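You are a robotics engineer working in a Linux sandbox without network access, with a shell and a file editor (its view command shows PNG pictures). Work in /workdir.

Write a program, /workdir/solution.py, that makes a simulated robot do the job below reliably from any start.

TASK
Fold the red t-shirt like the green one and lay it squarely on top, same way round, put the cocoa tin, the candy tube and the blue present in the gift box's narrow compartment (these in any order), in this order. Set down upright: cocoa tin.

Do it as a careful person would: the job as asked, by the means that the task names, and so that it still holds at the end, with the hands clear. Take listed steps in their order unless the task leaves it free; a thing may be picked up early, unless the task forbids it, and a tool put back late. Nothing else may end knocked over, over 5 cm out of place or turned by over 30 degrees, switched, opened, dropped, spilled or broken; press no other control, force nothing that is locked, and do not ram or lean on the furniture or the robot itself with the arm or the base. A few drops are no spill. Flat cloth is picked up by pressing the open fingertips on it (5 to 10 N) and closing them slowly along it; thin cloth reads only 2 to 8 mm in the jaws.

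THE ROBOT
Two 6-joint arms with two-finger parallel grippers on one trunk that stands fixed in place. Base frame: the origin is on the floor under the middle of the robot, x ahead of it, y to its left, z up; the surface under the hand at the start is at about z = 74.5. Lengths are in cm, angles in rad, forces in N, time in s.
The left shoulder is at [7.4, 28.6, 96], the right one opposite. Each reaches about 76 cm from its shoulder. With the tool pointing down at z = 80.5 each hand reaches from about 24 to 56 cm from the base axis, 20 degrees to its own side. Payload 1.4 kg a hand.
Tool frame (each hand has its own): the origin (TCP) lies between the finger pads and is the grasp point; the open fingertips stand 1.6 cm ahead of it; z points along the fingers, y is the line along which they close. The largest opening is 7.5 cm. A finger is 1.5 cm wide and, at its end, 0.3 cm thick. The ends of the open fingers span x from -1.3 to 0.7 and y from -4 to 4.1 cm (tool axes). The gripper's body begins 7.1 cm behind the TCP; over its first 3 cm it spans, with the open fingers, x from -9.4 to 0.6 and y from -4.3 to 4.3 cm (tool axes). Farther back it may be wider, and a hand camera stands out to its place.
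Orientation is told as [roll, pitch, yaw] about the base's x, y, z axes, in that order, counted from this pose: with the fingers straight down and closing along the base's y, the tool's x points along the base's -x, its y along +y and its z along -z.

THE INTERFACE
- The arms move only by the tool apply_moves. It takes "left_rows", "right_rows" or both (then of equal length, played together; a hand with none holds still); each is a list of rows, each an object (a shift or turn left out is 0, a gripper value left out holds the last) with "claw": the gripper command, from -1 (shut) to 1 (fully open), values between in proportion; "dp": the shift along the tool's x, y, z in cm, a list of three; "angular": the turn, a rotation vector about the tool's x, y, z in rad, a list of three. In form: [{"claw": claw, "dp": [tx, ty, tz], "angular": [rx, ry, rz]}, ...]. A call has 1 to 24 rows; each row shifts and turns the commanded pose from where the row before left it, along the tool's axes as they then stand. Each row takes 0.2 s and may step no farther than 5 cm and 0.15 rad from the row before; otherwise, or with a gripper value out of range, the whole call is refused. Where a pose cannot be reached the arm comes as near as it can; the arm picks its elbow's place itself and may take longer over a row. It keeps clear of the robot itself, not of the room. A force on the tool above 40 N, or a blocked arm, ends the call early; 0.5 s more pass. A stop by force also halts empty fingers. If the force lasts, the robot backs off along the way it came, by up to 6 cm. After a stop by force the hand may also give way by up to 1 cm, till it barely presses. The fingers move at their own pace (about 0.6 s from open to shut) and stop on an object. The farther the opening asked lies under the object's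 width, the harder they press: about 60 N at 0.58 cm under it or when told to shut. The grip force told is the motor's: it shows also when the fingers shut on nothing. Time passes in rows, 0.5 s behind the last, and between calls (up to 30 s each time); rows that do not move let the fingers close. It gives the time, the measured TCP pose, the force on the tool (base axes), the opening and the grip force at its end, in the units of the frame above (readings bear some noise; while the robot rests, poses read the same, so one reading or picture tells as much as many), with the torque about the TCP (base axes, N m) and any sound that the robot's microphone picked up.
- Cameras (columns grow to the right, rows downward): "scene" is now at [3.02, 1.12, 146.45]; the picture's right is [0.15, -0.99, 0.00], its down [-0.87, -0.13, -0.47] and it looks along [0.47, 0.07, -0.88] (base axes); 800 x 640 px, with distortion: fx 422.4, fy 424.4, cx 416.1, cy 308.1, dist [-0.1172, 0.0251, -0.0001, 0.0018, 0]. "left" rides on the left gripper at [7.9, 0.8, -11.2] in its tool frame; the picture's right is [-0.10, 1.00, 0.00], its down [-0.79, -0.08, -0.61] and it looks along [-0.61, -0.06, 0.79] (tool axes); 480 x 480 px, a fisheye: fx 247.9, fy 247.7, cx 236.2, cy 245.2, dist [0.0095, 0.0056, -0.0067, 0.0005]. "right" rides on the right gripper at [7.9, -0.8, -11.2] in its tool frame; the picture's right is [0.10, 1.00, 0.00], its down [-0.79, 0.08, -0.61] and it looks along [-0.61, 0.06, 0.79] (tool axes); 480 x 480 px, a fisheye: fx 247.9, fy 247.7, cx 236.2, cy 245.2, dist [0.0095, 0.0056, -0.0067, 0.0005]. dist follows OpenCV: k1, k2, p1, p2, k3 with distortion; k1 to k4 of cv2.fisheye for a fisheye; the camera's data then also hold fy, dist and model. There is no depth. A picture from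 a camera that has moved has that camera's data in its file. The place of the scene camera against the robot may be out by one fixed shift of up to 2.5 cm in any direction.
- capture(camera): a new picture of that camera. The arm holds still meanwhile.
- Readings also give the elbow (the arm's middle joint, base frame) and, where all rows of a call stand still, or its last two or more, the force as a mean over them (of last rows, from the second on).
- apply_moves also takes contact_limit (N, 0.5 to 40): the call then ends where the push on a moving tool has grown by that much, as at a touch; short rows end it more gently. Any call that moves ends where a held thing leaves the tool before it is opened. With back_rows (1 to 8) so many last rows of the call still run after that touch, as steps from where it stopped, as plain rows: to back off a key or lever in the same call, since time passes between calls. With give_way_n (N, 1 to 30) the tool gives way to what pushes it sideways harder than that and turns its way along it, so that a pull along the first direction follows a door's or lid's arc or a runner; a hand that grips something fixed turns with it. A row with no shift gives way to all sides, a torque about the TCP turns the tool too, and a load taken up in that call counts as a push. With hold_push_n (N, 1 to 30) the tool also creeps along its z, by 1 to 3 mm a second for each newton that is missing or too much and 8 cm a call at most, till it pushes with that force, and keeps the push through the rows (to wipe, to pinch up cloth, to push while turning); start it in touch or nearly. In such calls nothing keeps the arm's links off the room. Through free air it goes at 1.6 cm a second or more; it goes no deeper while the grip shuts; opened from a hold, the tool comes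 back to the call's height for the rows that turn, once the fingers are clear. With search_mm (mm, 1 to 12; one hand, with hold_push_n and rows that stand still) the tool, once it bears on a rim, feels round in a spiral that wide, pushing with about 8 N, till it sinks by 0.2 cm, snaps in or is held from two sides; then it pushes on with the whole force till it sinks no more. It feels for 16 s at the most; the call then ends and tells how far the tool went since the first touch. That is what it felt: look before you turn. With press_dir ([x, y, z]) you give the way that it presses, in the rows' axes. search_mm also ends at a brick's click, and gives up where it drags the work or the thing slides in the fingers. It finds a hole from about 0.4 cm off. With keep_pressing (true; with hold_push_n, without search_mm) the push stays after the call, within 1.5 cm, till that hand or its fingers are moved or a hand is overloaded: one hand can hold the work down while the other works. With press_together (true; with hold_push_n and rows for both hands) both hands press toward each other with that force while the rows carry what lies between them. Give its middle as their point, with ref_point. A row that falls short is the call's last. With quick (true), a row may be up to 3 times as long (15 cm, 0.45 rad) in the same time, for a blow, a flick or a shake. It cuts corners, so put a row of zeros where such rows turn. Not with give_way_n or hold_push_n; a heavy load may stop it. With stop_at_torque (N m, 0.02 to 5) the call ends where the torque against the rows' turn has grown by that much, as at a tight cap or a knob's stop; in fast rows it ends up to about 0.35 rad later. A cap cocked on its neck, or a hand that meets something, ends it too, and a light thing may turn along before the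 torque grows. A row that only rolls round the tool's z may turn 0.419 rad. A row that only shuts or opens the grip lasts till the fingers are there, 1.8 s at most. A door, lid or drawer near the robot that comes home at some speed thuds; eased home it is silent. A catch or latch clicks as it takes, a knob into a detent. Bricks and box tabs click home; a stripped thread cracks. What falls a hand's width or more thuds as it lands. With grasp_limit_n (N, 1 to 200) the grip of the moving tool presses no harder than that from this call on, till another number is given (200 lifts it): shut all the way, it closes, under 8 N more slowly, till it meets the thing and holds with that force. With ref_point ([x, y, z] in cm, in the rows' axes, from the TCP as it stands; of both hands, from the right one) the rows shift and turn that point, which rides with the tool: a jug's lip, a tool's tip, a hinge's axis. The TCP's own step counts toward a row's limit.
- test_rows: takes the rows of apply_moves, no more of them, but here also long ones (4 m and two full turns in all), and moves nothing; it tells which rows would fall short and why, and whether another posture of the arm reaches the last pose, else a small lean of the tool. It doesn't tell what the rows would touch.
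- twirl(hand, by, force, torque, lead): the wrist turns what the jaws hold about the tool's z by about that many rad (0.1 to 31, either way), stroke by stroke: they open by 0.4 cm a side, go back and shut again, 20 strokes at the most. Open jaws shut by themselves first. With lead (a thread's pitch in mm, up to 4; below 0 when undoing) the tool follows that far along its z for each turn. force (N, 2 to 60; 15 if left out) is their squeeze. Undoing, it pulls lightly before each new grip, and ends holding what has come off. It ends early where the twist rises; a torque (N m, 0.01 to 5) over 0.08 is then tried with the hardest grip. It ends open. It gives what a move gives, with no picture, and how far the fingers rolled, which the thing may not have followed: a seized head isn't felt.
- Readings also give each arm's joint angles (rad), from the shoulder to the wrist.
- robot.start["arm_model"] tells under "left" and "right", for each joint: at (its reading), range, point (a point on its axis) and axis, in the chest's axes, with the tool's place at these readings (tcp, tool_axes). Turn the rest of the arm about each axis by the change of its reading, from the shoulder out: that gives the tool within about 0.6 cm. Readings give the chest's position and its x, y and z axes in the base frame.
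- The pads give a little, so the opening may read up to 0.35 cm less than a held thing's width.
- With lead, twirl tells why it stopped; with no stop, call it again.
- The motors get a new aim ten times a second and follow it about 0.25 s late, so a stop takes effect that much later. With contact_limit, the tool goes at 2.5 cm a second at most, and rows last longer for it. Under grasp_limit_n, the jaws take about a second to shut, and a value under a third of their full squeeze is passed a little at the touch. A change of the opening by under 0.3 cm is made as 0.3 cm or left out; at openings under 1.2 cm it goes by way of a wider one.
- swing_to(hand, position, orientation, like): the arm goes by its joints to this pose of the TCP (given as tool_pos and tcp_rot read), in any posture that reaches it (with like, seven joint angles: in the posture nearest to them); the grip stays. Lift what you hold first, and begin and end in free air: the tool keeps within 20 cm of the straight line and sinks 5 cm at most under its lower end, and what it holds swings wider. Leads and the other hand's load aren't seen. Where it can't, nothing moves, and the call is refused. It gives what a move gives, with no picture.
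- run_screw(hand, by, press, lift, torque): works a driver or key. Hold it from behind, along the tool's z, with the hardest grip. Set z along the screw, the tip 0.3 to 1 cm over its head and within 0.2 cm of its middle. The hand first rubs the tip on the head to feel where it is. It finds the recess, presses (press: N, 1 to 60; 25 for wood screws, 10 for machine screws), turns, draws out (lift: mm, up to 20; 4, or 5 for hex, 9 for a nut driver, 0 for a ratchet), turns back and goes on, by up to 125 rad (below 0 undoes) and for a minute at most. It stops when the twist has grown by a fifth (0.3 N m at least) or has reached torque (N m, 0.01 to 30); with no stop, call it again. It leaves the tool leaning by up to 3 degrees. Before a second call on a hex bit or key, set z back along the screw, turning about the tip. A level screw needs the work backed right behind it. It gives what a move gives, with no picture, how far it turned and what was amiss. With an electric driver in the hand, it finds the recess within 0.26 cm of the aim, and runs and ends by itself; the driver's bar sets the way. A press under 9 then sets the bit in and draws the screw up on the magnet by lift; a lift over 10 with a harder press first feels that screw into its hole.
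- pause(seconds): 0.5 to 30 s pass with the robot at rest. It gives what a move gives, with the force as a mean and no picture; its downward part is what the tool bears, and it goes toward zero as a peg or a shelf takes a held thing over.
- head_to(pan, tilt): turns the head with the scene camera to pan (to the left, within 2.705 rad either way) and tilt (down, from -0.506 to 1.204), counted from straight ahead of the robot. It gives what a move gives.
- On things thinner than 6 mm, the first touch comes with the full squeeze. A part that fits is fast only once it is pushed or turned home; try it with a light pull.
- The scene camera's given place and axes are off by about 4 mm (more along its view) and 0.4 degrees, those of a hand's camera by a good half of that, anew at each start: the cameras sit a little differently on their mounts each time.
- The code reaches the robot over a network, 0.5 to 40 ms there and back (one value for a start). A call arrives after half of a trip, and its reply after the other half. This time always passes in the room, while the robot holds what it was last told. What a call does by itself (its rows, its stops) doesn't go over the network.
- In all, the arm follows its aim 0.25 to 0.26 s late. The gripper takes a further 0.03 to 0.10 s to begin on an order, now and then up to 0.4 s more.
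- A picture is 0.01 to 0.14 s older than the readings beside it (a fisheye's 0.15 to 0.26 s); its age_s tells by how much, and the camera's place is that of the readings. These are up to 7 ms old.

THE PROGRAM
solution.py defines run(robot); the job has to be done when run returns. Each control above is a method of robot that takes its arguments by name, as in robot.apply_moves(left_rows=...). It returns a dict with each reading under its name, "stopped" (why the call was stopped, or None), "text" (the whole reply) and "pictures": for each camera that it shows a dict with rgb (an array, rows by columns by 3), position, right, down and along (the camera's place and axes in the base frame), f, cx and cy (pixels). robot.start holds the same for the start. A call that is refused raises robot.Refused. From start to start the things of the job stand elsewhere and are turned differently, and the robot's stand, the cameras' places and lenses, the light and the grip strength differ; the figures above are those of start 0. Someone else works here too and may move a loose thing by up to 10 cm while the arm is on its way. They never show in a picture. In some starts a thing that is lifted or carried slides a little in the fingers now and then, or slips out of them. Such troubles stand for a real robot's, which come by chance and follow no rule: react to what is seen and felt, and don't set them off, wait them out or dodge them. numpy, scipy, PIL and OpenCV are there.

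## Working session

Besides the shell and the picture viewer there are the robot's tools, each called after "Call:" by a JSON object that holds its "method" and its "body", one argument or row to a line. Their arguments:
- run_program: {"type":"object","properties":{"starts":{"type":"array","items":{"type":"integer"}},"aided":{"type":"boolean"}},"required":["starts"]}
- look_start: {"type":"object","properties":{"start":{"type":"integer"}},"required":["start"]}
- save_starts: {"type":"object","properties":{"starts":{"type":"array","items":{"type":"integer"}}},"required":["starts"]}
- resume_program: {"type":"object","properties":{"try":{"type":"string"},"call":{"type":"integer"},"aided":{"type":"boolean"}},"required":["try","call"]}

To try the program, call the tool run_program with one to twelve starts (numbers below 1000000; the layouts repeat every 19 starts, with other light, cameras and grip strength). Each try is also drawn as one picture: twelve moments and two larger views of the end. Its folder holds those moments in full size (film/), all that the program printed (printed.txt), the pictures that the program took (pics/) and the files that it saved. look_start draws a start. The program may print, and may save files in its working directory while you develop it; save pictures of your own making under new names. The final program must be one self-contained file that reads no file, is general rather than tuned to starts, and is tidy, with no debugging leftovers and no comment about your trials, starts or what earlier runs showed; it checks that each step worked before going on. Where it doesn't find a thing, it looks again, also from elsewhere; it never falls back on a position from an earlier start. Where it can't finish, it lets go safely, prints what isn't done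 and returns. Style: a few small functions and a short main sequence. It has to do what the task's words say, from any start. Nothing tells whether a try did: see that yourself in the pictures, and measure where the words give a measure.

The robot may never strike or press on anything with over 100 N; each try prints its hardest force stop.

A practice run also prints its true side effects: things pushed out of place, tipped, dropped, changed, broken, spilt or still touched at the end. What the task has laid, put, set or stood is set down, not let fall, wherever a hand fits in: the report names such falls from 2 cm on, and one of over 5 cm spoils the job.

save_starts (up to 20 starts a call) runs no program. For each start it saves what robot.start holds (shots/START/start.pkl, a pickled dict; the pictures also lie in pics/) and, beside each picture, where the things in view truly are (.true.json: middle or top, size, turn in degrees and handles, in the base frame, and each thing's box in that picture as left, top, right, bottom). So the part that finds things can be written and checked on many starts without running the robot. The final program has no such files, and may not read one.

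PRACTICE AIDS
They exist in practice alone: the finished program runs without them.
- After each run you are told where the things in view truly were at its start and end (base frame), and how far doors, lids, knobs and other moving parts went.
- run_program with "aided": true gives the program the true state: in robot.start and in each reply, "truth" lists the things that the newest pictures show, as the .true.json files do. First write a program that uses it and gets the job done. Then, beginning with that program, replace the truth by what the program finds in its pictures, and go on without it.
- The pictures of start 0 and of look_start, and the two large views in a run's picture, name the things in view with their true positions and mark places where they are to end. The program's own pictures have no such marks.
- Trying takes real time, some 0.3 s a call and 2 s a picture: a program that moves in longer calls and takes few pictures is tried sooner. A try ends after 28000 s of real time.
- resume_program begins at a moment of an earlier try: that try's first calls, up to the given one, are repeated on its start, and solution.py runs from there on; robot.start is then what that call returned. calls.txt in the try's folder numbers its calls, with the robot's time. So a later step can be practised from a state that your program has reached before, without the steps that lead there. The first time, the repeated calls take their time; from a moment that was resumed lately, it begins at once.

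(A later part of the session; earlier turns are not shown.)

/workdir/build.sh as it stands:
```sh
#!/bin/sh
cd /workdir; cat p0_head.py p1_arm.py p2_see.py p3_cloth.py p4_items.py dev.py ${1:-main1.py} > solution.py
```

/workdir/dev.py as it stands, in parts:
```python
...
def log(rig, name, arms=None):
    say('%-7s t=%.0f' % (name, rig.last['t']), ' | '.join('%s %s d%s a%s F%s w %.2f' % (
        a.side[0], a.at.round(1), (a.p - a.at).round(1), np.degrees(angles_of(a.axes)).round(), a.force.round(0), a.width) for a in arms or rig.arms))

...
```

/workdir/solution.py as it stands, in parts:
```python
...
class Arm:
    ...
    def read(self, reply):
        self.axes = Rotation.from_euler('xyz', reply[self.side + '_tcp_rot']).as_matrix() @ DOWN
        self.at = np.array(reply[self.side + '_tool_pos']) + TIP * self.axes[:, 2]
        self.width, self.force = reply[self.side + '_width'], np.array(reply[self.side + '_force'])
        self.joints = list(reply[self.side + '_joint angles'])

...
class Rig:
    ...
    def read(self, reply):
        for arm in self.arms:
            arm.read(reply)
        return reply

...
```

```bash
cd /workdir && cut -c1-220 runs/056_start118/log.txt; python fin.py v/f.png 6 10 79 runs/056_start118 2>&1 | tail -1
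```

```text
expect (12.5 18.0 0°)
place (11.8 15.4 6°) 1.0
place (12.0 15.2 6°) 1.0
place (39.3 -14.7 7°) 1.0
box [ 44.02 -13.92   0.12] 0.69
TRUE  corners [[34.4, 25.2], [24.4, 20.3], [21.6, -4.0], [44.4, -4.8]] own [[37.5, -3.4], [38.5, 14.2], [34.4, 25.2], [31.5, 8.8]] neck [43.  -0.1] top 79.4
near 22.2 edge v -4.9..-5.9
fix left [-0.3 -0.4  0.6] [ 0. -5. -4.] 0.97 228
fix left [ 0.8  0.3 -0. ] [-3. -1. -3.] 1.0 323
down    t=95 l [48.6 14.  75.5] d[-1.1 -1.2 -3.4] a[6. 4. 7.] F[-3.  1. 10.] w 5.77
   off [array([0.1, 0.1])]
shut    t=98 l [48.3 15.3 75.3] d[-1.1  0.2 -3.3] a[7. 4. 7.] F[ 2. -3. 14.] w 0.72
   off [array([ 0.2, -1.4])]
   widths [0.7]
fix right [-0.  -0.3 -0.2] [ 0. -0. -1.] 1.0 383
corner 22.0 -3.3
down    t=116 r [37.  15.6 76.2] d[-1.8 -4.8 -7.3] a[19. 40.  9.] F[-4. -5. 15.] w 5.74
   off [array([0.5, 0.9])]
shut    t=119 r [37.3 18.4 76.4] d[-2.4 -5.  -7.5] a[20. 42. 10.] F[-3. -6. 14.] w 0.75
   off [array([1.1, 0.9])]
   widths [0.72]
hang    t=128 l [ 41.8  -6.1 106.5] d[ 1.7 -0.2  0.9] a[  9.  -0. -44.] F[-4.  3. -2.] w 0.64 | r [ 30.8  -7.7 108.3] d[-0.3 -0.7 -0.7] a[19. 41.  5.] F[2. 1. 0.] w 0.72
mid     t=131 l [ 43.7 -17.6  92.8] d[ 1.9 -0.5  0.1] a[  7.   1. -44.] F[-5.  0.  1.] w 0.64 | r [ 33.  -21.6  93.9] d[-0.1 -0.6 -0.8] a[20. 40.  5.] F[3. 2. 1.] w 0.72
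fix right [ 0.   0.5 -0.2] [2. 1. 0.] 0.98 207
off -0.2 tilt 0.0
TRUE MID g(39.0 -14.7 6°) corners [[-2.9, 8.2], [-10.5, -7.2], [-7.7, -8.3], [11.2, -4.2]] own [[5.3, -4.6], [8.2, -1.1], [-1.7, 7.7], [0.6, -0.5]] neck [ 9.4 -5.4] top 96.0
LAID    t=142 l [42.9 -9.2 79.2] d[ 1.3 -0.7 -0.2] a[  3.  -8. -36.] F[-7.  2.  2.] w 0.64 | r [ 32.1 -12.3  80.3] d[-0.8 -1.6 -1.1] a[ 26.  26. -17.] F[ 0. -1.  1.] w 0.70
TRUE LAID corners [[9.1, 6.3], [-9.4, 4.5], [-8.8, -8.5], [10.5, -7.1]] own [[5.3, 2.9], [8.9, -0.6], [-1.7, 7.7], [0.7, 0.1]] neck [ 9.1 -1.8] top 81.8
open    t=143 l [43.3 -9.3 79.5] d[ 0.8 -0.5  0.7] a[  2.  -7. -36.] F[-4.  2.  2.] w 3.62 | r [ 30.5 -13.9  80.7] d[ 0.8 -0.1  0.5] a[ 28.  21. -18.] F[-0.  0. -2.] w 3.60
TRUE OPEN g(39.0 -14.7 6°) corners [[9.4, 6.5], [-10.0, 4.4], [-8.9, -8.8], [10.4, -7.7]] own [[5.8, 2.5], [9.0, -0.6], [-1.7, 7.7], [0.7, 0.1]] neck [ 9.2 -2.4] top 82.5
off     t=144 l [43.  -6.3 78.6] d[ 0.8 -0.7  2.5] a[  4.  -9. -35.] F[ 5. -2. -2.] w 3.62 | r [ 30.7 -10.7  82.6] d[ 0.3 -0.4 -0.5] a[ 29.  22. -17.] F[-1. -2. -0.] w 3.60
TRUE OFF g(39.0 -14.5 7°) corners [[9.6, 7.6], [-10.0, 5.1], [-8.8, -8.4], [10.5, -6.6]] own [[5.7, 3.0], [9.0, -0.7], [-1.6, 7.6], [0.7, 0.1]] neck [ 9.1 -1.1] top 82.4
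pat     t=154 r [ 30.7 -10.   78.4] d[ 0.3 -0.4 -1.4] a[ 8. 17. -1.] F[-2. -2.  7.] w 2.00
TRUE PAT g(39.0 -14.5 7°) corners [[9.5, 7.9], [-10.5, 7.3], [-9.5, -7.2], [8.9, -7.3]] own [[5.7, 3.4], [9.0, -0.7], [-1.6, 7.7], [0.7, 0.2]] neck [ 8.8 -0.4] top 81.5
pat     t=160 r [37.4 -8.9 78.7] d[-0.1 -0.8 -2. ] a[ 8. 18. -0.] F[-0. -1.  7.] w 2.00
TRUE PAT g(39.0 -14.5 7°) corners [[9.6, 8.1], [-10.5, 7.5], [-9.5, -6.9], [8.4, -7.5]] own [[5.7, 3.7], [9.0, -0.6], [-1.6, 7.8], [0.8, 0.2]] neck [8.8 0.1] top 81.3
pat     t=166 r [43.7 -7.9 78.7] d[-0.1 -0.9 -2.3] a[ 8. 18.  0.] F[-1. -1.  6.] w 2.00
TRUE PAT g(39.0 -14.5 7°) corners [[9.7, 8.2], [-10.3, 7.6], [-9.5, -6.9], [8.4, -7.4]] own [[5.7, 3.7], [9.1, -0.6], [-1.5, 7.8], [0.8, 0.3]] neck [8.7 0.2] top 81.3
pat     t=171 r [ 45.4 -18.5  78.3] d[-0.7 -0.7 -1.8] a[ 7. 19. -0.] F[ 0. -1.  4.] w 2.00
TRUE PAT g(39.0 -14.5 7°) corners [[9.7, 8.1], [-10.4, 7.5], [-9.4, -6.9], [8.3, -7.7]] own [[5.8, 3.6], [9.1, -0.5], [-1.5, 7.8], [0.8, 0.3]] neck [8.9 0.1] top 81.3
pat     t=175 r [ 39.  -19.4  78.3] d[-0.7 -0.6 -1.5] a[ 8. 19. -0.] F[1. 0. 4.] w 2.00
TRUE PAT g(39.0 -14.5 7°) corners [[9.6, 8.0], [-10.4, 7.4], [-9.5, -7.1], [8.2, -7.9]] own [[5.9, 3.5], [9.2, -0.6], [-1.5, 7.8], [0.8, 0.2]] neck [ 9.  -0.1] top 81.0
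pat     t=180 r [ 31.9 -20.5  78.2] d[-0.4 -0.6 -1.1] a[ 8. 18.  0.] F[ 0. -1.  4.] w 2.00
TRUE PAT g(39.0 -14.5 7°) corners [[9.6, 8.0], [-10.5, 7.3], [-10.0, -7.4], [8.2, -7.9]] own [[5.9, 3.5], [9.1, -0.6], [-1.5, 7.8], [0.8, 0.2]] neck [ 8.9 -0.2] top 80.9
pat     t=184 r [ 30.7 -15.2  78.2] d[-0.1 -0.8 -1.1] a[ 8. 16. -1.] F[0. 1. 3.] w 2.00
TRUE PAT g(39.0 -14.5 7°) corners [[9.6, 8.1], [-10.7, 7.1], [-10.0, -7.5], [8.2, -7.9]] own [[5.8, 3.5], [9.1, -0.6], [-1.5, 7.8], [0.8, 0.2]] neck [ 9.  -0.1] top 80.9
pat     t=189 r [ 30.5 -12.   78.3] d[-0.3 -0.8 -1.2] a[ 8. 16. -0.] F[-1. -0.  4.] w 2.00
TRUE PAT g(39.0 -14.5 7°) corners [[9.4, 8.1], [-10.9, 7.0], [-10.0, -7.6], [10.3, -5.5]] own [[5.7, 3.6], [9.1, -0.6], [-1.5, 7.8], [0.8, 0.2]] neck [ 8.8 -0.1] top 80.9
pat     t=193 r [34.6 -8.9 78.7] d[-0.3 -1.2 -1.8] a[ 8. 19.  0.] F[0. 0. 6.] w 2.00
TRUE PAT g(39.0 -14.5 7°) corners [[9.3, 8.2], [-10.9, 7.1], [-10.0, -7.6], [8.2, -7.7]] own [[5.6, 3.6], [9.1, -0.6], [-1.6, 7.8], [0.7, 0.2]] neck [8.7 0.1] top 80.9
pat     t=198 r [30.1 -9.8 78.3] d[-0.1 -0.8 -1.3] a[ 8. 16. -0.] F[-2. -2.  6.] w 2.00
TRUE PAT g(39.0 -14.5 7°) corners [[9.2, 8.3], [-11.1, 7.2], [-10.0, -7.6], [8.1, -7.6]] own [[5.5, 3.8], [9.0, -0.6], [-1.6, 7.8], [0.7, 0.2]] neck [8.6 0.2] top 80.9
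edges [-11.1   9.3  -7.7   9.5]
box [ 44.01 -13.61   0.11] 0.85
TRUE END g(39.0 -14.5 7°) corners [[9.2, 8.3], [-11.1, 7.2], [-10.0, -7.6], [8.1, -7.6]] own [[5.5, 3.8], [9.0, -0.6], [-1.6, 7.8], [0.7, 0.2]] neck [8.6 0.2] top 80.9
```

```bash
cd /workdir && ./build.sh main1.py && python -c "import ast;ast.parse(open('solution.py').read())"
```

```text
(no output)
```

Call:
{"method": "run_program", "body": {
  "starts": [200,201,202,203,204,205,206,207,208,209,210,211],
  "aided": true
}}

```text
start 200: the program ran to its end; ended at 373 s after 252 calls; force stops 0; side effects: none; picture: runs/057_start200/film.png
truly, at the start (base frame, cm): red t-shirt middle [45.0, 30.3, 74.7], its own corners (two of the hem, then the upper outer ends) [[21.3, 14.4, 74.7], [22.5, 47.7, 74.7], [57.4, 55.1, 74.8], [55.6, 4.7, 74.8]], the middle of its top edge [65.3, 29.6, 74.7], 100% lying open; cocoa tin middle [21.1, -32.1, 77.5], turned 86.0 degrees; gift box's narrow compartment top [48.3, -9.9, 74.9], turned -89.0 degrees; candy tube middle [37.9, -28.5, 78.2], turned 172.0 degrees; blue present middle [46.2, -35.1, 76.3], turned -108.0 degrees; folded green t-shirt middle [30.1, -10.2, 75.9], turned -90.0 degrees; flat gift box middle [35.0, -10.1, 76.0], turned -89.0 degrees
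truly, at the end (base frame, cm): red t-shirt middle [30.1, -9.0, 78.4], its own corners (two of the hem, then the upper outer ends) [[39.1, -5.9, 77.2], [40.8, -9.9, 77.3], [30.0, -4.5, 77.1], [31.1, -11.0, 77.9]], the middle of its top edge [40.5, -9.9, 78.5], 25% lying open; cocoa tin middle [48.2, -10.7, 77.9], turned 82.0 degrees; gift box's narrow compartment top [48.3, -9.9, 74.9], turned -89.0 degrees; candy tube middle [48.6, -3.6, 78.6], turned 170.0 degrees; blue present middle [47.9, -17.3, 76.7], turned -93.0 degrees; folded green t-shirt middle [30.1, -10.1, 75.9], turned -90.0 degrees; flat gift box middle [35.0, -10.1, 76.0], turned -89.0 degrees
Done.

start 201: the program ran to its end; ended at 353 s after 231 calls; force stops 0; side effects: none; picture: runs/057_start201/film.png
truly, at the start (base frame, cm): red t-shirt middle [47.8, 33.8, 74.7], its own corners (two of the hem, then the upper outer ends) [[23.4, 19.2, 74.7], [26.1, 52.3, 74.7], [61.3, 58.0, 74.8], [57.2, 7.8, 74.8]], the middle of its top edge [68.0, 32.2, 74.7], 100% lying open; cocoa tin middle [25.0, -34.4, 77.5], turned 103.0 degrees; gift box's narrow compartment top [56.3, -12.6, 74.9], turned -97.0 degrees; candy tube middle [32.9, -34.2, 78.2], turned -83.0 degrees; blue present middle [53.6, -36.7, 76.3], turned -22.0 degrees; folded green t-shirt middle [38.3, -10.5, 75.9], turned -97.0 degrees; flat gift box middle [43.2, -11.0, 76.0], turned -97.0 degrees
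truly, at the end (base frame, cm): red t-shirt middle [37.0, -10.6, 78.4], its own corners (two of the hem, then the upper outer ends) [[45.2, -9.4, 78.1], [45.6, -10.9, 77.4], [40.9, -6.0, 77.1], [40.6, -12.6, 77.9]], the middle of its top edge [46.8, -11.3, 77.3], 24% lying open; cocoa tin middle [56.1, -12.7, 77.9], turned 165.0 degrees; gift box's narrow compartment top [56.3, -12.6, 74.9], turned -97.0 degrees; candy tube middle [56.7, -6.0, 78.6], turned -65.0 degrees; blue present middle [55.2, -19.5, 76.7], turned -7.0 degrees; folded green t-shirt middle [38.3, -10.5, 75.9], turned -97.0 degrees; flat gift box middle [43.2, -11.0, 76.0], turned -97.0 degrees
Done.

start 202: the program ran to its end; ended at 343 s after 228 calls; force stops 0; side effects: none; picture: runs/057_start202/film.png
truly, at the start (base frame, cm): red t-shirt middle [57.6, 34.0, 74.7], its own corners (two of the hem, then the upper outer ends) [[33.2, 19.3, 74.7], [35.8, 52.5, 74.7], [71.0, 58.3, 74.8], [67.1, 8.0, 74.8]], the middle of its top edge [77.8, 32.5, 74.7], 100% lying open; cocoa tin middle [33.1, -38.5, 77.5], turned 88.0 degrees; gift box's narrow compartment top [66.2, -15.6, 74.9], turned -79.0 degrees; candy tube middle [39.5, -41.2, 78.2], turned 111.0 degrees; blue present middle [53.7, -40.6, 76.3], turned 122.0 degrees; folded green t-shirt middle [48.4, -19.1, 75.9], turned -79.0 degrees; flat gift box middle [53.2, -18.1, 76.0], turned -79.0 degrees
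truly, at the end (base frame, cm): red t-shirt middle [46.8, -19.5, 78.3], its own corners (two of the hem, then the upper outer ends) [[53.0, -12.6, 77.5], [58.2, -20.3, 78.5], [48.3, -16.0, 77.1], [46.6, -22.9, 77.8]], the middle of its top edge [57.0, -18.2, 78.1], 25% lying open; cocoa tin middle [65.6, -16.5, 77.9], turned 146.0 degrees; gift box's narrow compartment top [66.1, -15.6, 74.9], turned -79.0 degrees; candy tube middle [64.5, -9.5, 78.6], turned 165.0 degrees; blue present middle [67.8, -22.5, 76.7], turned -148.0 degrees; folded green t-shirt middle [48.3, -19.1, 75.9], turned -79.0 degrees
Done.

start 203: the program ran to its end; ended at 301 s after 202 calls; force stops 0; side effects: none; picture: runs/057_start203/film.png
truly, at the start (base frame, cm): red t-shirt middle [52.5, 29.9, 74.7], its own corners (two of the hem, then the upper outer ends) [[29.9, 12.5, 74.7], [28.8, 45.8, 74.7], [63.2, 55.5, 74.8], [64.8, 5.1, 74.8]], the middle of its top edge [72.8, 30.6, 74.7], 100% lying open; cocoa tin middle [30.6, -29.6, 77.5], turned -38.0 degrees; gift box's narrow compartment top [57.6, -7.7, 74.9], turned -91.0 degrees; candy tube middle [41.5, -25.8, 78.2], turned -18.0 degrees; blue present middle [48.4, -25.4, 76.3], turned -111.0 degrees; folded green t-shirt middle [39.5, -7.3, 75.9], turned -92.0 degrees; flat gift box middle [44.4, -7.3, 76.0], turned -91.0 degrees
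truly, at the end (base frame, cm): red t-shirt middle [39.0, -7.5, 78.3], its own corners (two of the hem, then the upper outer ends) [[48.4, -3.5, 79.2], [49.5, -8.5, 77.8], [42.3, -3.2, 77.1], [40.0, -8.8, 77.8]], the middle of its top edge [49.4, -8.8, 78.4], 25% lying open; cocoa tin middle [57.2, -8.5, 77.9], turned 0.0 degrees; gift box's narrow compartment top [57.7, -7.7, 74.9], turned -91.0 degrees; candy tube middle [57.5, -1.6, 78.6], turned -28.0 degrees; blue present middle [57.4, -15.0, 76.7], turned -94.0 degrees; folded green t-shirt middle [39.5, -7.3, 75.9], turned -92.0 degrees
Done.

start 204: the program ran to its end; ended at 355 s after 218 calls; force stops 0; side effects: none; picture: runs/057_start204/film.png
truly, at the start (base frame, cm): red t-shirt middle [54.1, 32.3, 74.7], its own corners (two of the hem, then the upper outer ends) [[30.1, 16.9, 74.7], [31.9, 50.1, 74.7], [66.9, 56.8, 74.8], [64.2, 6.4, 74.8]], the middle of its top edge [74.4, 31.2, 74.7], 100% lying open; cocoa tin middle [53.6, -35.0, 77.5], turned 94.0 degrees; gift box's narrow compartment top [68.0, -10.5, 74.9], turned -83.0 degrees; candy tube middle [29.4, -20.3, 78.2], turned 56.0 degrees; blue present middle [31.1, -31.9, 76.3], turned -124.0 degrees; folded green t-shirt middle [50.0, -12.7, 75.9], turned -84.0 degrees; flat gift box middle [54.9, -12.1, 76.0], turned -83.0 degrees
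truly, at the end (base frame, cm): red t-shirt middle [49.3, -12.5, 78.3], its own corners (two of the hem, then the upper outer ends) [[57.1, -9.3, 77.5], [59.6, -12.5, 77.2], [52.7, -10.3, 77.1], [49.8, -16.0, 77.8]], the middle of its top edge [59.8, -11.3, 78.1], 26% lying open; cocoa tin middle [67.7, -11.2, 77.9], turned 115.0 degrees; gift box's narrow compartment top [68.0, -10.5, 74.9], turned -83.0 degrees; candy tube middle [66.9, -4.0, 78.6], turned 6.0 degrees; blue present middle [69.1, -17.4, 76.7], turned -63.0 degrees
Done.

start 205: the program ran to its end; ended at 329 s after 210 calls; force stops 0; side effects: none; picture: runs/057_start205/film.png
truly, at the start (base frame, cm): red t-shirt middle [52.0, 33.0, 74.7], its own corners (two of the hem, then the upper outer ends) [[26.9, 19.5, 74.7], [31.2, 52.5, 74.7], [66.6, 56.6, 74.8], [60.1, 6.5, 74.8]], the middle of its top edge [72.1, 30.4, 74.7], 100% lying open; cocoa tin middle [50.7, -32.7, 77.5], turned -89.0 degrees; gift box's narrow compartment top [60.1, -13.5, 74.9], turned -89.0 degrees; candy tube middle [39.4, -33.3, 78.2], turned 152.0 degrees; blue present middle [30.5, -30.9, 76.3], turned 41.0 degrees; folded green t-shirt middle [42.0, -13.7, 75.9], turned -90.0 degrees; flat gift box middle [46.9, -13.6, 76.0], turned -89.0 degrees
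truly, at the end (base frame, cm): red t-shirt middle [40.5, -13.8, 78.3], its own corners (two of the hem, then the upper outer ends) [[49.6, -11.6, 78.3], [51.3, -14.3, 77.1], [42.0, -10.0, 77.1], [41.8, -15.7, 77.9]], the middle of its top edge [51.2, -14.8, 78.8], 24% lying open; cocoa tin middle [59.6, -14.5, 77.9], turned -85.0 degrees; gift box's narrow compartment top [60.1, -13.5, 74.9], turned -89.0 degrees; candy tube middle [59.2, -7.6, 78.6], turned 159.0 degrees; blue present middle [59.9, -21.0, 76.7], turned 90.0 degrees; folded green t-shirt middle [42.0, -13.7, 75.9], turned -90.0 degrees; flat gift box middle [46.9, -13.6, 76.0], turned -89.0 degrees
Done.

start 206: the program ran to its end; ended at 350 s after 222 calls; force stops 0; side effects: none; picture: runs/057_start206/film.png
truly, at the start (base frame, cm): red t-shirt middle [53.6, 21.2, 74.7], its own corners (two of the hem, then the upper outer ends) [[32.2, 2.3, 74.7], [28.9, 35.4, 74.7], [62.5, 47.4, 74.8], [67.5, -2.8, 74.8]], the middle of its top edge [73.8, 23.2, 74.7], 100% lying open; cocoa tin middle [33.8, -44.0, 77.5], turned 58.0 degrees; gift box's narrow compartment top [65.6, -24.5, 74.9], turned -104.0 degrees; candy tube middle [56.2, -45.7, 78.2], turned -141.0 degrees; blue present middle [43.4, -45.0, 76.3], turned -163.0 degrees; folded green t-shirt middle [47.9, -20.2, 75.9], turned -104.0 degrees; flat gift box middle [52.7, -21.4, 76.0], turned -104.0 degrees
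truly, at the end (base frame, cm): red t-shirt middle [47.6, -19.3, 78.3], its own corners (two of the hem, then the upper outer ends) [[58.3, -19.4, 78.5], [54.2, -24.6, 78.6], [51.0, -17.1, 77.1], [45.2, -23.4, 77.9]], the middle of its top edge [57.9, -21.5, 78.3], 26% lying open; cocoa tin middle [64.2, -25.0, 77.9], turned 82.0 degrees; gift box's narrow compartment top [65.6, -24.5, 74.9], turned -104.0 degrees; candy tube middle [66.8, -18.9, 78.6], turned -133.0 degrees; blue present middle [63.8, -31.8, 76.7], turned 167.0 degrees; folded green t-shirt middle [47.9, -20.2, 75.9], turned -104.0 degrees
Done.

start 207: the program ran to its end; ended at 308 s after 204 calls; force stops 0; side effects: none; picture: runs/057_start207/film.png
truly, at the start (base frame, cm): red t-shirt middle [55.4, 35.1, 74.7], its own corners (two of the hem, then the upper outer ends) [[33.5, 16.9, 74.7], [31.1, 50.1, 74.7], [65.1, 61.1, 74.8], [68.7, 10.8, 74.8]], the middle of its top edge [75.6, 36.6, 74.7], 100% lying open; cocoa tin middle [42.6, -30.1, 77.5], turned 56.0 degrees; gift box's narrow compartment top [59.6, -12.2, 74.9], turned -92.0 degrees; candy tube middle [54.2, -30.5, 78.2], turned -54.0 degrees; blue present middle [31.0, -30.8, 76.3], turned -25.0 degrees; folded green t-shirt middle [41.5, -11.6, 75.9], turned -92.0 degrees; flat gift box middle [46.4, -11.7, 76.0], turned -92.0 degrees
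truly, at the end (base frame, cm): red t-shirt middle [40.7, -11.7, 78.2], its own corners (two of the hem, then the upper outer ends) [[51.2, -10.0, 78.6], [50.0, -12.6, 77.1], [43.2, -6.3, 77.1], [41.5, -13.3, 77.9]], the middle of its top edge [51.4, -13.2, 78.2], 26% lying open; cocoa tin middle [59.0, -12.9, 77.9], turned 49.0 degrees; gift box's narrow compartment top [59.6, -12.2, 74.9], turned -92.0 degrees; candy tube middle [59.7, -5.8, 78.6], turned -53.0 degrees; blue present middle [59.5, -19.1, 76.7], turned -4.0 degrees; folded green t-shirt middle [41.5, -11.6, 75.9], turned -92.0 degrees
Done.

start 208: the program ran to its end; ended at 329 s after 212 calls; force stops 0; side effects: none; picture: runs/057_start208/film.png
truly, at the start (base frame, cm): red t-shirt middle [56.5, 22.1, 74.7], its own corners (two of the hem, then the upper outer ends) [[31.6, 8.2, 74.7], [35.4, 41.3, 74.7], [70.8, 45.9, 74.8], [65.1, -4.2, 74.8]], the middle of its top edge [76.7, 19.8, 74.7], 100% lying open; cocoa tin middle [42.4, -45.2, 77.5], turned -66.0 degrees; gift box's narrow compartment top [67.9, -18.0, 74.9], turned -84.0 degrees; candy tube middle [50.0, -49.2, 78.2], turned -130.0 degrees; blue present middle [54.8, -41.1, 76.3], turned -81.0 degrees; folded green t-shirt middle [49.9, -20.0, 75.9], turned -84.0 degrees; flat gift box middle [54.7, -19.4, 76.0], turned -84.0 degrees
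truly, at the end (base frame, cm): red t-shirt middle [49.2, -20.1, 78.2], its own corners (two of the hem, then the upper outer ends) [[56.9, -17.5, 78.1], [60.1, -22.9, 77.8], [50.4, -15.9, 77.1], [48.3, -24.2, 77.9]], the middle of its top edge [59.9, -18.7, 77.5], 26% lying open; cocoa tin middle [67.3, -19.4, 77.9], turned -39.0 degrees; gift box's narrow compartment top [67.8, -18.1, 74.9], turned -84.0 degrees; candy tube middle [66.9, -11.8, 78.6], turned -61.0 degrees; blue present middle [68.8, -26.0, 76.7], turned -66.0 degrees; door middle [-5.0, 83.4, 99.9], turned to 0.0 degrees (shut 0.0, open 100.0); folded green t-shirt middle [49.7, -20.0, 75.9], turned -84.0 degrees
truly, parts that move: door turns from 0 (shut) to 100 (open) degrees: 0 at the start, 0 to 0 on the way, 0 at the end
Done.

start 209: the program ran to its end; ended at 355 s after 232 calls; force stops 0; side effects: none; picture: runs/057_start209/film.png
truly, at the start (base frame, cm): red t-shirt middle [45.0, 32.1, 74.7], its own corners (two of the hem, then the upper outer ends) [[21.6, 15.8, 74.7], [22.1, 49.1, 74.7], [56.9, 57.1, 74.8], [56.1, 6.7, 74.8]], the middle of its top edge [65.3, 31.8, 74.7], 100% lying open; cocoa tin middle [37.2, -37.6, 77.5], turned -13.0 degrees; gift box's narrow compartment top [61.1, -13.6, 74.9], turned -89.0 degrees; candy tube middle [28.7, -40.2, 78.2], turned 169.0 degrees; blue present middle [52.3, -39.6, 76.3], turned -17.0 degrees; folded green t-shirt middle [42.9, -13.9, 75.9], turned -89.0 degrees; flat gift box middle [47.8, -13.8, 76.0], turned -89.0 degrees
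truly, at the end (base frame, cm): red t-shirt middle [41.0, -14.0, 78.3], its own corners (two of the hem, then the upper outer ends) [[47.0, -12.9, 77.5], [50.4, -14.1, 77.1], [41.8, -9.2, 77.1], [43.0, -16.4, 77.9]], the middle of its top edge [51.1, -15.4, 78.2], 25% lying open; cocoa tin middle [61.3, -7.0, 77.9], turned 1.0 degrees; gift box's narrow compartment top [61.1, -13.6, 74.9], turned -89.0 degrees; candy tube middle [61.3, -14.1, 78.6], turned -135.0 degrees; blue present middle [61.9, -20.8, 76.7], turned 91.0 degrees; folded green t-shirt middle [42.9, -13.9, 75.9], turned -89.0 degrees; flat gift box middle [47.8, -13.8, 76.0], turned -89.0 degrees
Done.

start 210: the program ran to its end; ended at 332 s after 210 calls; force stops 0; side effects: none; picture: runs/057_start210/film.png
truly, at the start (base frame, cm): red t-shirt middle [48.6, 35.6, 74.7], its own corners (two of the hem, then the upper outer ends) [[23.9, 21.3, 74.7], [27.2, 54.5, 74.7], [62.5, 59.6, 74.8], [57.6, 9.4, 74.8]], the middle of its top edge [68.8, 33.7, 74.7], 100% lying open; cocoa tin middle [33.6, -35.4, 77.5], turned -82.0 degrees; gift box's narrow compartment top [59.4, -17.8, 74.9], turned -92.0 degrees; candy tube middle [23.4, -30.9, 78.2], turned -173.0 degrees; blue present middle [43.1, -35.5, 76.3], turned 79.0 degrees; folded green t-shirt middle [41.3, -17.3, 75.9], turned -92.0 degrees; flat gift box middle [46.2, -17.4, 76.0], turned -92.0 degrees
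truly, at the end (base frame, cm): red t-shirt middle [41.2, -16.6, 78.3], its own corners (two of the hem, then the upper outer ends) [[50.7, -14.7, 77.8], [51.0, -17.7, 77.8], [41.9, -12.3, 77.0], [44.6, -18.0, 77.5]], the middle of its top edge [52.0, -15.6, 78.6], 25% lying open; cocoa tin middle [59.2, -11.7, 77.9], turned -63.0 degrees; gift box's narrow compartment top [59.4, -17.8, 74.9], turned -92.0 degrees; candy tube middle [58.5, -18.2, 78.6], turned -99.0 degrees; blue present middle [59.0, -25.5, 76.7], turned 87.0 degrees; folded green t-shirt middle [41.3, -17.3, 75.9], turned -92.0 degrees; flat gift box middle [46.2, -17.4, 76.0], turned -92.0 degrees
Done.

start 211: the program ran to its end; ended at 326 s after 211 calls; force stops 0; side effects: none; picture: runs/057_start211/film.png
truly, at the start (base frame, cm): red t-shirt middle [47.9, 26.8, 74.7], its own corners (two of the hem, then the upper outer ends) [[25.9, 8.7, 74.7], [23.7, 42.0, 74.7], [57.7, 52.8, 74.8], [61.0, 2.4, 74.8]], the middle of its top edge [68.1, 28.1, 74.7], 100% lying open; cocoa tin middle [24.4, -34.9, 77.5], turned 16.0 degrees; gift box's narrow compartment top [62.3, -16.7, 74.9], turned -92.0 degrees; candy tube middle [46.5, -33.8, 78.2], turned -74.0 degrees; blue present middle [40.3, -40.6, 76.3], turned -173.0 degrees; folded green t-shirt middle [44.1, -16.1, 75.9], turned -93.0 degrees; flat gift box middle [49.0, -16.2, 76.0], turned -92.0 degrees
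truly, at the end (base frame, cm): red t-shirt middle [43.1, -16.3, 78.2], its own corners (two of the hem, then the upper outer ends) [[48.3, -14.4, 78.5], [52.0, -18.1, 77.3], [47.0, -12.9, 77.1], [42.4, -18.3, 77.7]], the middle of its top edge [53.9, -16.7, 77.1], 28% lying open; cocoa tin middle [62.2, -17.1, 77.9], turned 89.0 degrees; gift box's narrow compartment top [62.3, -16.7, 74.9], turned -92.0 degrees; candy tube middle [61.4, -10.5, 78.6], turned -70.0 degrees; blue present middle [62.2, -23.9, 76.7], turned 177.0 degrees; folded green t-shirt middle [44.1, -16.0, 75.9], turned -93.0 degrees
Done.
```

```bash
cd /workdir && python ext.py -v 057; grep -l -E "RETRY|TROUBLE" runs/057_*/log.txt; grep -E "RETRY|TROUBLE" -A1 runs/057_*/log.txt | cut -c1-200; python fin.py v/f.png 6 10 79 $(ls -d runs/057_* | sort -t t -k3 -n)
```

```text
 200 -11.2  12.2  -9.0   9.8  23.4  18.8  -7.9   9.7   1.2   0.5   4.7  18.9   9.0
 201 -11.6  10.7  -9.3   8.3  22.3  17.5  -8.8   7.9  -2.6   4.3  -0.3  17.5   8.9
 202 -11.7  10.9 -10.3   9.0  22.6  19.3  -9.6   8.2  -5.5  -7.2  -5.3  18.1   9.0
 203 -11.0  11.8  -9.8   8.2  22.8  18.1  -9.2   7.9  -6.6  -2.6  -2.3  17.6   9.2
 204 -10.6  12.1  -9.7   9.2  22.7  18.8  -8.8   8.7  -4.8  -2.8  -2.9  18.2   8.9
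 205 -11.6  10.4  -9.5   8.6  22.0  18.1  -8.9   8.2  -5.4  -3.4  -2.6  17.5   9.1
 206 -10.5  11.2  -9.7  10.3  21.7  20.0  -9.1   9.5  -6.9  -6.7  -3.7  19.2   8.9
 207 -11.9  11.4  -9.8   9.1  23.3  18.9  -9.6   8.5  -2.3  -5.2  -2.5  18.5   9.1
 208 -10.6  11.6  -9.6   9.5  22.2  19.1  -9.2   8.7  -2.9  -6.6  -2.4  18.6   9.0
 209 -12.1   9.9  -9.9   9.4  22.0  19.3  -9.4   9.1  -1.7   2.6   6.9  20.0   9.1
 210 -10.6  11.8  -8.4   9.6  22.5  18.0  -8.1   9.3   2.6   3.8   3.9  17.6   9.4
 211 -11.2  11.4 -10.8   9.8  22.6  20.7 -10.7   9.0  -0.9  -7.6   3.8  21.2   8.9
057   umin  umax  vmin  vmax   len   wid  Rmid  Lmid  Rang  Lang  rect rectw fill
     -11.2  11.3  -9.6   9.3  22.5  18.9  -9.1   8.7  -3.0  -2.6  -0.2  18.6   9.1
       0.5   0.7   0.6   0.6   0.5   0.9   0.7   0.6   2.9   4.2   3.8   1.1   0.2
runs/057_start200/log.txt
runs/057_start201/log.txt
runs/057_start202/log.txt
runs/057_start206/log.txt
runs/057_start209/log.txt
runs/057_start200/log.txt:RETRY   t=308 r [ 20.1 -32.9  80.5] d[-0.4 -0.1 -0.2] a[31.  0. -0.] F[-0. -0.  1.] w 7.15
runs/057_start200/log.txt-a pose is out of reach
--
runs/057_start200/log.txt:TROUBLE t=334 r [ 39.3 -28.6  87.8] d[0. 0. 0.] a[17.  1. -0.] F[-0. -1. -0.] w 0.45
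runs/057_start200/log.txt-stopped in row 14 (right hand): the held thing left the tool; the commanded pose is now the measured one
runs/057_start200/log.txt:RETRY   t=336 r [ 39.3 -28.7  93.6] d[-0.1  0.   1.3] a[17.  0.  0.] F[-0.  0. -2.] w 6.41
runs/057_start200/log.txt-stopped in row 14 (right hand): the held thing left the tool; the commanded pose is now the measured one
--
runs/057_start201/log.txt:RETRY   t=278 r [ 52.2 -33.7  85.3] d[-0.3 -0.1 -1.3] a[-18.  11.   1.] F[ 1. -0.  2.] w 6.86
runs/057_start201/log.txt-the blue present is no longer where it was
--
runs/057_start202/log.txt:TROUBLE t=230 r [ 42.7 -40.9  88. ] d[0. 0. 0.] a[-16.  41.   0.] F[ 1. -0. -0.] w 0.00
runs/057_start202/log.txt-stopped in row 6 (right hand): the held thing left the tool; the commanded pose is now the measured one
runs/057_start202/log.txt:RETRY   t=232 r [ 39.7 -40.   92.9] d[-0.2 -0.   0.9] a[-16.  41.   0.] F[-1. -0. -2.] w 5.40
runs/057_start202/log.txt-stopped in row 6 (right hand): the held thing left the tool; the commanded pose is now the measured one
--
runs/057_start206/log.txt:RETRY   t=234 r [ 43.3 -43.9  79.3] d[-0.6 -0.4 -0.9] a[-75.  25.   0.] F[ 1. -0.  1.] w 6.83
runs/057_start206/log.txt-the blue present is no longer where it was
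--
runs/057_start209/log.txt:RETRY pinch
runs/057_start209/log.txt-down    t=117 l [52.  12.6 75.3] d[-1.7  0.4 -3.4] a[10. 11.  5.] F[-1.  0.  8.] w 5.80
--
runs/057_start209/log.txt:RETRY   t=316 r [ 49.9 -37.6  83.9] d[-0.3 -0.3 -0.6] a[-15.  26.   0.] F[ 1. -0.  1.] w 6.77
runs/057_start209/log.txt-the blue present is no longer where it was
```

View /workdir/v/f.png

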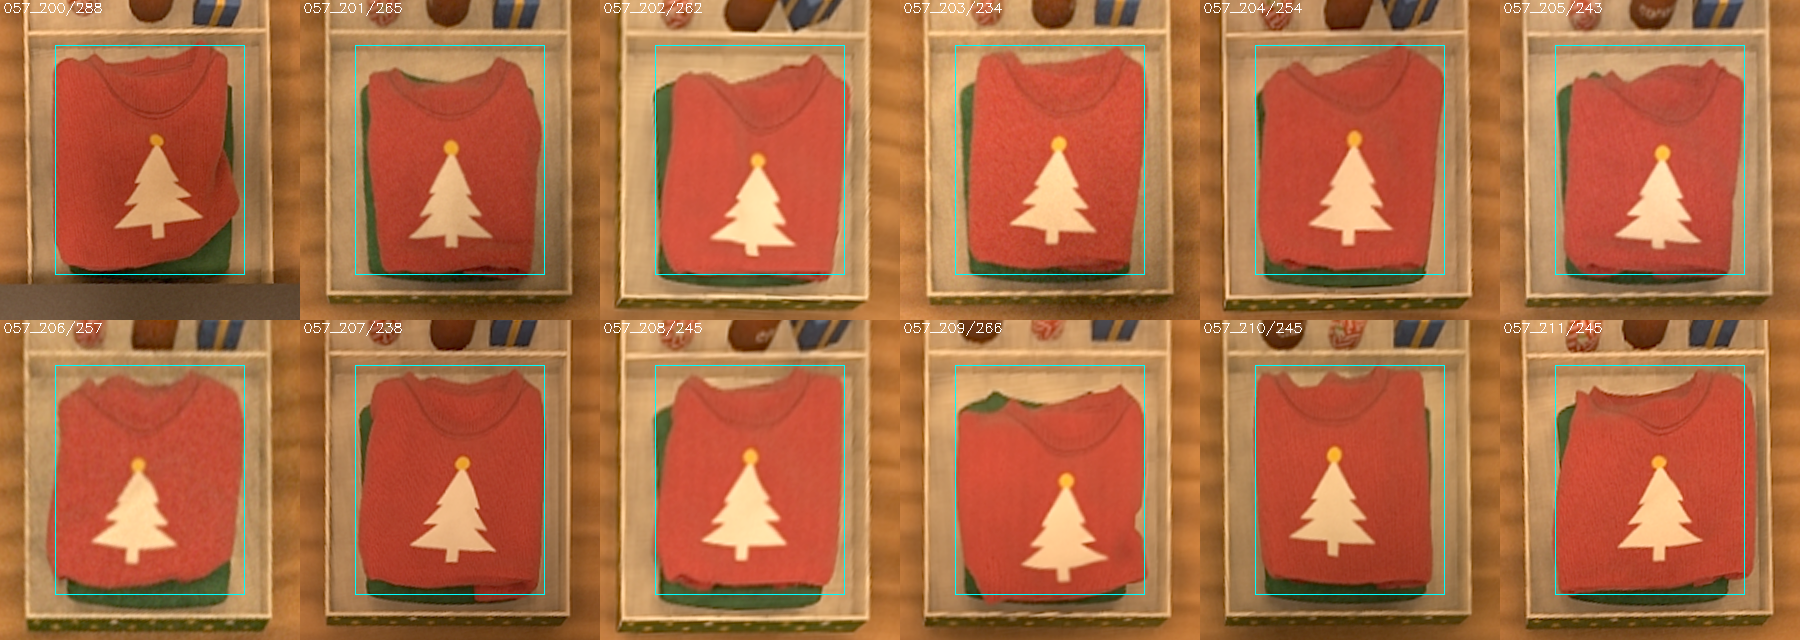

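```bash
cd /workdir && sed -n '/^expect/,/^hang/p' runs/057_start209/log.txt | cut -c1-200; echo; sed -n '/^expect/,/^open/p' runs/057_start200/log.txt | cut -c1-200; echo; for d in runs/05[0-47]_*; do [ -f $d/log.txt ] && sed -n '/^expect/,/^hang/p' $d/log.txt | grep -m1 widths | tr -d '\n' | sed 's/ *widths//'; done
```

```text
expect (14.1 12.8 8°)
place (13.5 13.4 10°) 1.0
place (13.8 13.1 11°) 1.0
place (43.0 -14.1 1°) 1.0
box [ 4.781e+01 -1.378e+01  2.000e-02] 0.64
TRUE  corners [[34.5, 25.2], [24.5, 20.3], [21.4, -6.6], [43.9, -5.8]] own [[36.9, -2.4], [36.6, 13.6], [34.5, 25.2], [34.1, 5.9]] neck [42.6 -0.2] top 80.2
near 21.5 edge v -7.6..-8.3
fix left [ 0.2  0.6 -0.3] [ 2. -2.  1.] 1.0 250
fix left [-0.2  0.4  0.2] [ 1. -1.  0.] 1.0 328
down    t=108 l [51.7 12.2 75.5] d[-1.   0.8 -2.8] a[10. 10.  6.] F[ 0. -0.  5.] w 5.80
   off [array([-0.1,  0. ])]
shut    t=111 l [51.5 13.6 75.5] d[-1.3  2.1 -2.8] a[10. 10.  4.] F[ 4. -4. 10.] w 0.36
   off [array([ 0.2, -1.5])]
   widths [0.36]
RETRY pinch
down    t=117 l [52.  12.6 75.3] d[-1.7  0.4 -3.4] a[10. 11.  5.] F[-1.  0.  8.] w 5.80
   off [array([ 0.3, -0. ])]
shut    t=120 l [51.7 14.6 75.4] d[-2.   1.7 -3.5] a[10. 11.  5.] F[ 3. -3. 14.] w 0.76
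   off [array([ 0.6, -0.9])]
   widths [0.72]
fix right [-0.2 -1.  -0.3] [-2. -0. -0.] 1.0 218
corner 21.3 -5.2
down    t=138 r [38.3 13.  76. ] d[-2.6 -3.4 -5.2] a[21. 30.  7.] F[-2. -4. 11.] w 5.51
   off [array([0.3, 0.7])]
shut    t=141 r [38.  14.7 76.2] d[-2.8 -2.5 -5.4] a[21. 30.  6.] F[-2. -6. 12.] w 0.68
   off [array([ 0.6, -0.4])]
   widths [0.65]
hang    t=150 l [ 47.7  -7.6 110.4] d[ 0.3 -0.4  0.4] a[  8.   5. -59.] F[-4.  2. -2.] w 0.68 | r [ 35.3  -6.9 110.3] d[-0.5 -0.5  0.1] a[14. 30.  5.] F[2. 3. 3.] w 0.65

expect (9.7 23.2 -2°)
place (9.3 20.6 3°) 1.0
place (9.4 20.5 3°) 1.0
place (30.4 -8.9 1°) 1.0
box [ 3.519e+01 -8.640e+00  1.000e-02] 0.82
TRUE  corners [[34.4, 23.6], [24.3, 18.8], [20.7, -8.0], [43.8, -7.3]] own [[39.7, -1.4], [36.7, 13.4], [34.4, 23.6], [33.9, 6.5]] neck [42.4 -1.9] top 79.1
near 20.8 edge v -7.0..-7.3
fix left [0.1 0.4 0.3] [ 0. -6. -1.] 1.0 252
fix left [0.6 1.  0.2] [ 0. -2. -2.] 1.0 308
down    t=108 l [46.2 15.  75.2] d[-1.2  0.  -3.1] a[3. 1. 5.] F[ 0. -1.  8.] w 5.81
   off [array([ 0.1, -0. ])]
shut    t=111 l [46.3 16.7 75.3] d[-1.4  1.1 -3.3] a[3. 2. 6.] F[ 2. -3. 13.] w 0.88
   off [array([ 0.3, -1.3])]
   widths [0.83]
fix right [0.7 1.8 0.3] [ 2. -2. -2.] 0.99 387
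corner 19.9 -8.2
down    t=128 r [32.1 14.7 75.2] d[-1.2 -2.5 -3.7] a[14. 18.  5.] F[-3. -3.  9.] w 5.77
   off [array([0.1, 0.1])]
shut    t=132 r [32.3 15.4 74.9] d[-1.5 -0.6 -3.5] a[15. 16.  4.] F[-3. -8.  9.] w 0.66
   off [array([ 0.4, -1.9])]
   widths [0.65]
hang    t=140 l [ 35.3  -2.6 109.1] d[0.5 0.2 0.1] a[  2.  -1. -37.] F[-3.  1. -4.] w 0.77 | r [ 21.6  -4.3 109.1] d[-0.7 -0.4 -0.1] a[14. 21. 13.] F[ 4. -0.  2.] w 0.64
mid     t=144 l [ 35.9 -13.7  95.4] d[ 0.8 -0.4 -0.7] a[  1.  -1. -35.] F[-4.  3.  0.] w 0.77 | r [ 22.3 -18.8  94.6] d[-0.2  0.1 -0. ] a[14. 13.  8.] F[1. 2. 2.] w 0.64
fix right [-1.5 -0.2  0.2] [ 3.  2. -1.] 0.85 215
off -1.0 tilt 0.0
TRUE MID g(30.1 -10.2 0°) corners [[10.2, -0.8], [-5.9, 0.8], [-9.5, -8.6], [13.3, -7.0]] own [[9.4, -2.6], [10.2, -0.8], [0.5, 5.8], [0.7, -2.5]] neck [11.6 -6.4] top 98.4
hang    t=150 l [ 35.5  -3.  108.3] d[0.3 0.6 1.3] a[  4.  -3. -35.] F[-2. -1. -1.] w 0.77 | r [ 21.6  -5.  108.1] d[-0.6  0.3  0.6] a[15. 21. 10.] F[ 0. -1. -4.] w 0.64
mid     t=154 l [ 35.9 -13.7  95.7] d[ 0.8 -0.4 -0.6] a[  1.  -1. -35.] F[-2.  2.  0.] w 0.77 | r [ 22.2 -18.8  94.3] d[-0.2  0.1 -0.1] a[14. 13.  9.] F[2. 2. 2.] w 0.64
fix right [-1.7 -0.2  0.2] [ 3.  1. -1.] 0.88 225
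off -0.4 tilt 0.4
TRUE MID g(30.1 -10.2 0°) corners [[10.6, 0.1], [-2.8, 4.2], [-9.5, -8.7], [13.5, -6.4]] own [[9.6, -2.6], [10.6, 0.1], [-0.2, 5.4], [1.4, -2.3]] neck [11.7 -6.3] top 98.1
LAID    t=165 l [35.4 -4.5 79.8] d[ 0.5  0.7 -1.3] a[ -1.  -7. -36.] F[-1. -0.  2.] w 0.77 | r [21.7 -7.8 79.7] d[-0.5 -0.4  0.1] a[ 14.  20. -20.] F[ 2. -2. -1.] w 0.64
TRUE LAID corners [[9.4, 5.8], [-10.7, 3.5], [-6.7, -7.2], [11.1, -8.0]] own [[9.0, 4.1], [10.7, -0.1], [-0.2, 5.5], [1.1, -1.5]] neck [10.4 -0.8] top 82.8
open    t=167 l [35.6 -4.2 79.8] d[0.3 0.4 1. ] a[ -1.  -7. -36.] F[ 1.  0. -1.] w 3.58 | r [21.3 -8.9 80.1] d[-0.1  0.7  0.6] a[ 15.  18. -22.] F[ 0. -1. -2.] w 3.64

 [0.78] [0.76] [0.82] [0.7] [0.86] [0.45] [0.78] [0.71] [0.71] [0.84] [0.78] [0.76] [0.62] [0.85] [0.84] [0.76] [0.73] [0.7] [0.74] [0.87] [0.77] [0.87] [0.66] [0.84] [0.79] [0.61] [0.79] [0.7] [0.76] [0.8] [0.8] [0.8] [0.75] [0.8] [0.77] [0.84] [0.88] [0.67] [0.85] [0.83] [0.7] [0.81] [0.78] [0.83] [0.79] [0.72] [0.82] [0.79] [0.83] [0.76] [0.86] [0.78] [0.73] [0.46] [0.76] [0.71] [0.78] [0.36] [0.66] [0.66]
```

```bash
cd /workdir && cat > t71.py <<'EOF'
import re,glob,sys,numpy as np
num=lambda s:[float(x) for x in re.findall(r'-?\d+\.?\d*(?:e[-+]\d+)?',s)]
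rows=[];names=[]
for f in sorted(glob.glob('runs/04[6-9]_*/log.txt')+glob.glob('runs/05*/log.txt')):
    s=open(f).read()
    if 'expect' not in s: continue
    L=s[s.index('expect'):].split('\n')
    try:
        i=next(k for k,l in enumerate(L) if l.startswith('down'))
        fix=num([l for l in L[:i] if l.startswith('fix left')][-1])
        down=num(L[i]); shut=num(L[i+2]); off=num(L[i+3]); w=num(L[i+4])[0]
        edge=num(next(l for l in L if l.startswith('near')).replace('..',' '))
        true=num(next(l for l in L if l.startswith('TRUE')))
    except Exception as e: continue
    rows.append([w,down[3],shut[3],down[8],down[9],shut[9],fix[2],fix[3],fix[4],down[12],shut[12],shut[11],off[1],edge[2],true[8],true[9],true[-1],fix[1],true[7]-edge[2]]); names.append(f[5:-8])
A=np.array(rows); H='w zdown zshut tilt rollD rollS fixz fixroll fixpitch FzD FzS FyS offv edge hemu hemv top fixy dedge'.split()
print(len(A)); print(' '*14,' '.join('%6s'%h for h in H))
for k in np.argsort(A[:,0])[:14]: print('%-14s'%names[k],' '.join('%6.2f'%x for x in A[k]))
for n,v in (('mean',A.mean(0)),('std',A.std(0)),('corr',np.corrcoef(A.T)[0])): print('%-14s'%n,' '.join('%6.2f'%x for x in v))
EOF
python t71.py
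```

```text
109
                    w  zdown  zshut   tilt  rollD  rollS   fixz fixroll fixpitch    FzD    FzS    FyS   offv   edge   hemu   hemv    top   fixy  dedge
057_start209     0.36  75.50  75.50  10.00   6.00   4.00   0.20   1.00  -1.00   5.00  10.00  -4.00  -1.50  -8.30  36.90  -2.40  80.20   0.40   2.50
051_start42      0.45  75.60  75.60   4.00   5.00   4.00   0.20  -2.00  -2.00  11.00  15.00  -3.00  -1.30  -6.30  38.40  -3.20  79.40  -0.80   1.60
057_start205     0.46  75.50  75.60   4.00   5.00   5.00   0.40   3.00   1.00   7.00  11.00  -5.00  -1.10  -6.60  40.30  -3.60  79.80  -0.50   1.90
053_start102     0.61  75.00  75.10   1.00   5.00   5.00   0.20   1.00   0.00   8.00  14.00  -4.00  -1.00  -6.40  42.00  -4.70  78.50   0.30   0.50
052_start23      0.62  75.60  75.60   4.00   5.00   4.00   0.20  -2.00  -2.00   8.00  12.00  -4.00  -1.30  -6.10  39.20  -3.10  79.00  -0.10   0.70
048_start71      0.62  75.30  75.40   3.00   6.00   5.00   0.10   3.00   3.00   6.00  11.00  -4.00  -1.60  -6.70  38.40  -5.40  79.30   1.70   0.00
052_start68      0.66  75.40  75.50   5.00   5.00   4.00   0.10   2.00  -1.00   9.00  14.00  -4.00  -1.20  -6.30  36.70  -4.10  79.90   0.10   0.80
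049_start90      0.66  75.30  75.30  10.00   6.00   5.00   0.30   2.00   2.00   7.00  12.00  -4.00  -1.30  -6.80  37.40  -2.10  79.30  -0.10   1.60
057_start210     0.66  75.50  75.40   3.00   5.00   5.00   0.00  -3.00  -2.00   6.00  10.00  -2.00  -1.20  -6.10  40.30  -2.70  79.30   0.90  -0.40
057_start211     0.66  75.50  75.50   2.00   6.00   5.00   0.10   0.00  -1.00   7.00  11.00  -5.00  -1.30  -6.90  37.10  -3.90  79.90   0.20   1.10
046_start84      0.67  75.00  75.00   1.00   5.00   5.00   0.10   1.00   2.00   8.00  12.00  -1.00  -1.20  -7.20  39.20  -1.30  79.00   1.40   0.80
054_start28      0.67  75.30  75.30   1.00   5.00   4.00   0.30  -1.00  -2.00  10.00  14.00  -3.00  -1.50  -6.30  40.50  -3.00  78.70  -0.70   0.90
048_start93      0.70  75.30  75.30   1.00   5.00   4.00   0.40  -1.00  -0.00   8.00  13.00  -4.00  -1.30  -7.10  40.10  -3.60  79.90  -0.10   1.70
048_start85      0.70  75.30  75.30   1.00   5.00   5.00   0.20  -1.00  -2.00  10.00  15.00  -3.00  -1.10  -6.00  41.70  -4.30  78.80  -0.00   0.90
mean             0.77  75.29  75.37   3.83   5.38   4.93   0.22   0.74   0.07   7.98  12.40  -3.41  -1.15  -6.49  39.18  -3.82  79.26   0.19   1.36
std              0.09   0.18   0.16   3.24   0.50   0.65   0.16   1.68   1.85   2.12   1.93   0.85   0.20   0.54   1.74   1.45   0.44   0.73   4.09
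corr             1.00  -0.22  -0.08   0.01   0.02   0.23   0.03   0.16   0.09  -0.05   0.01   0.11   0.29   0.20   0.12  -0.07  -0.22   0.01   0.13
```

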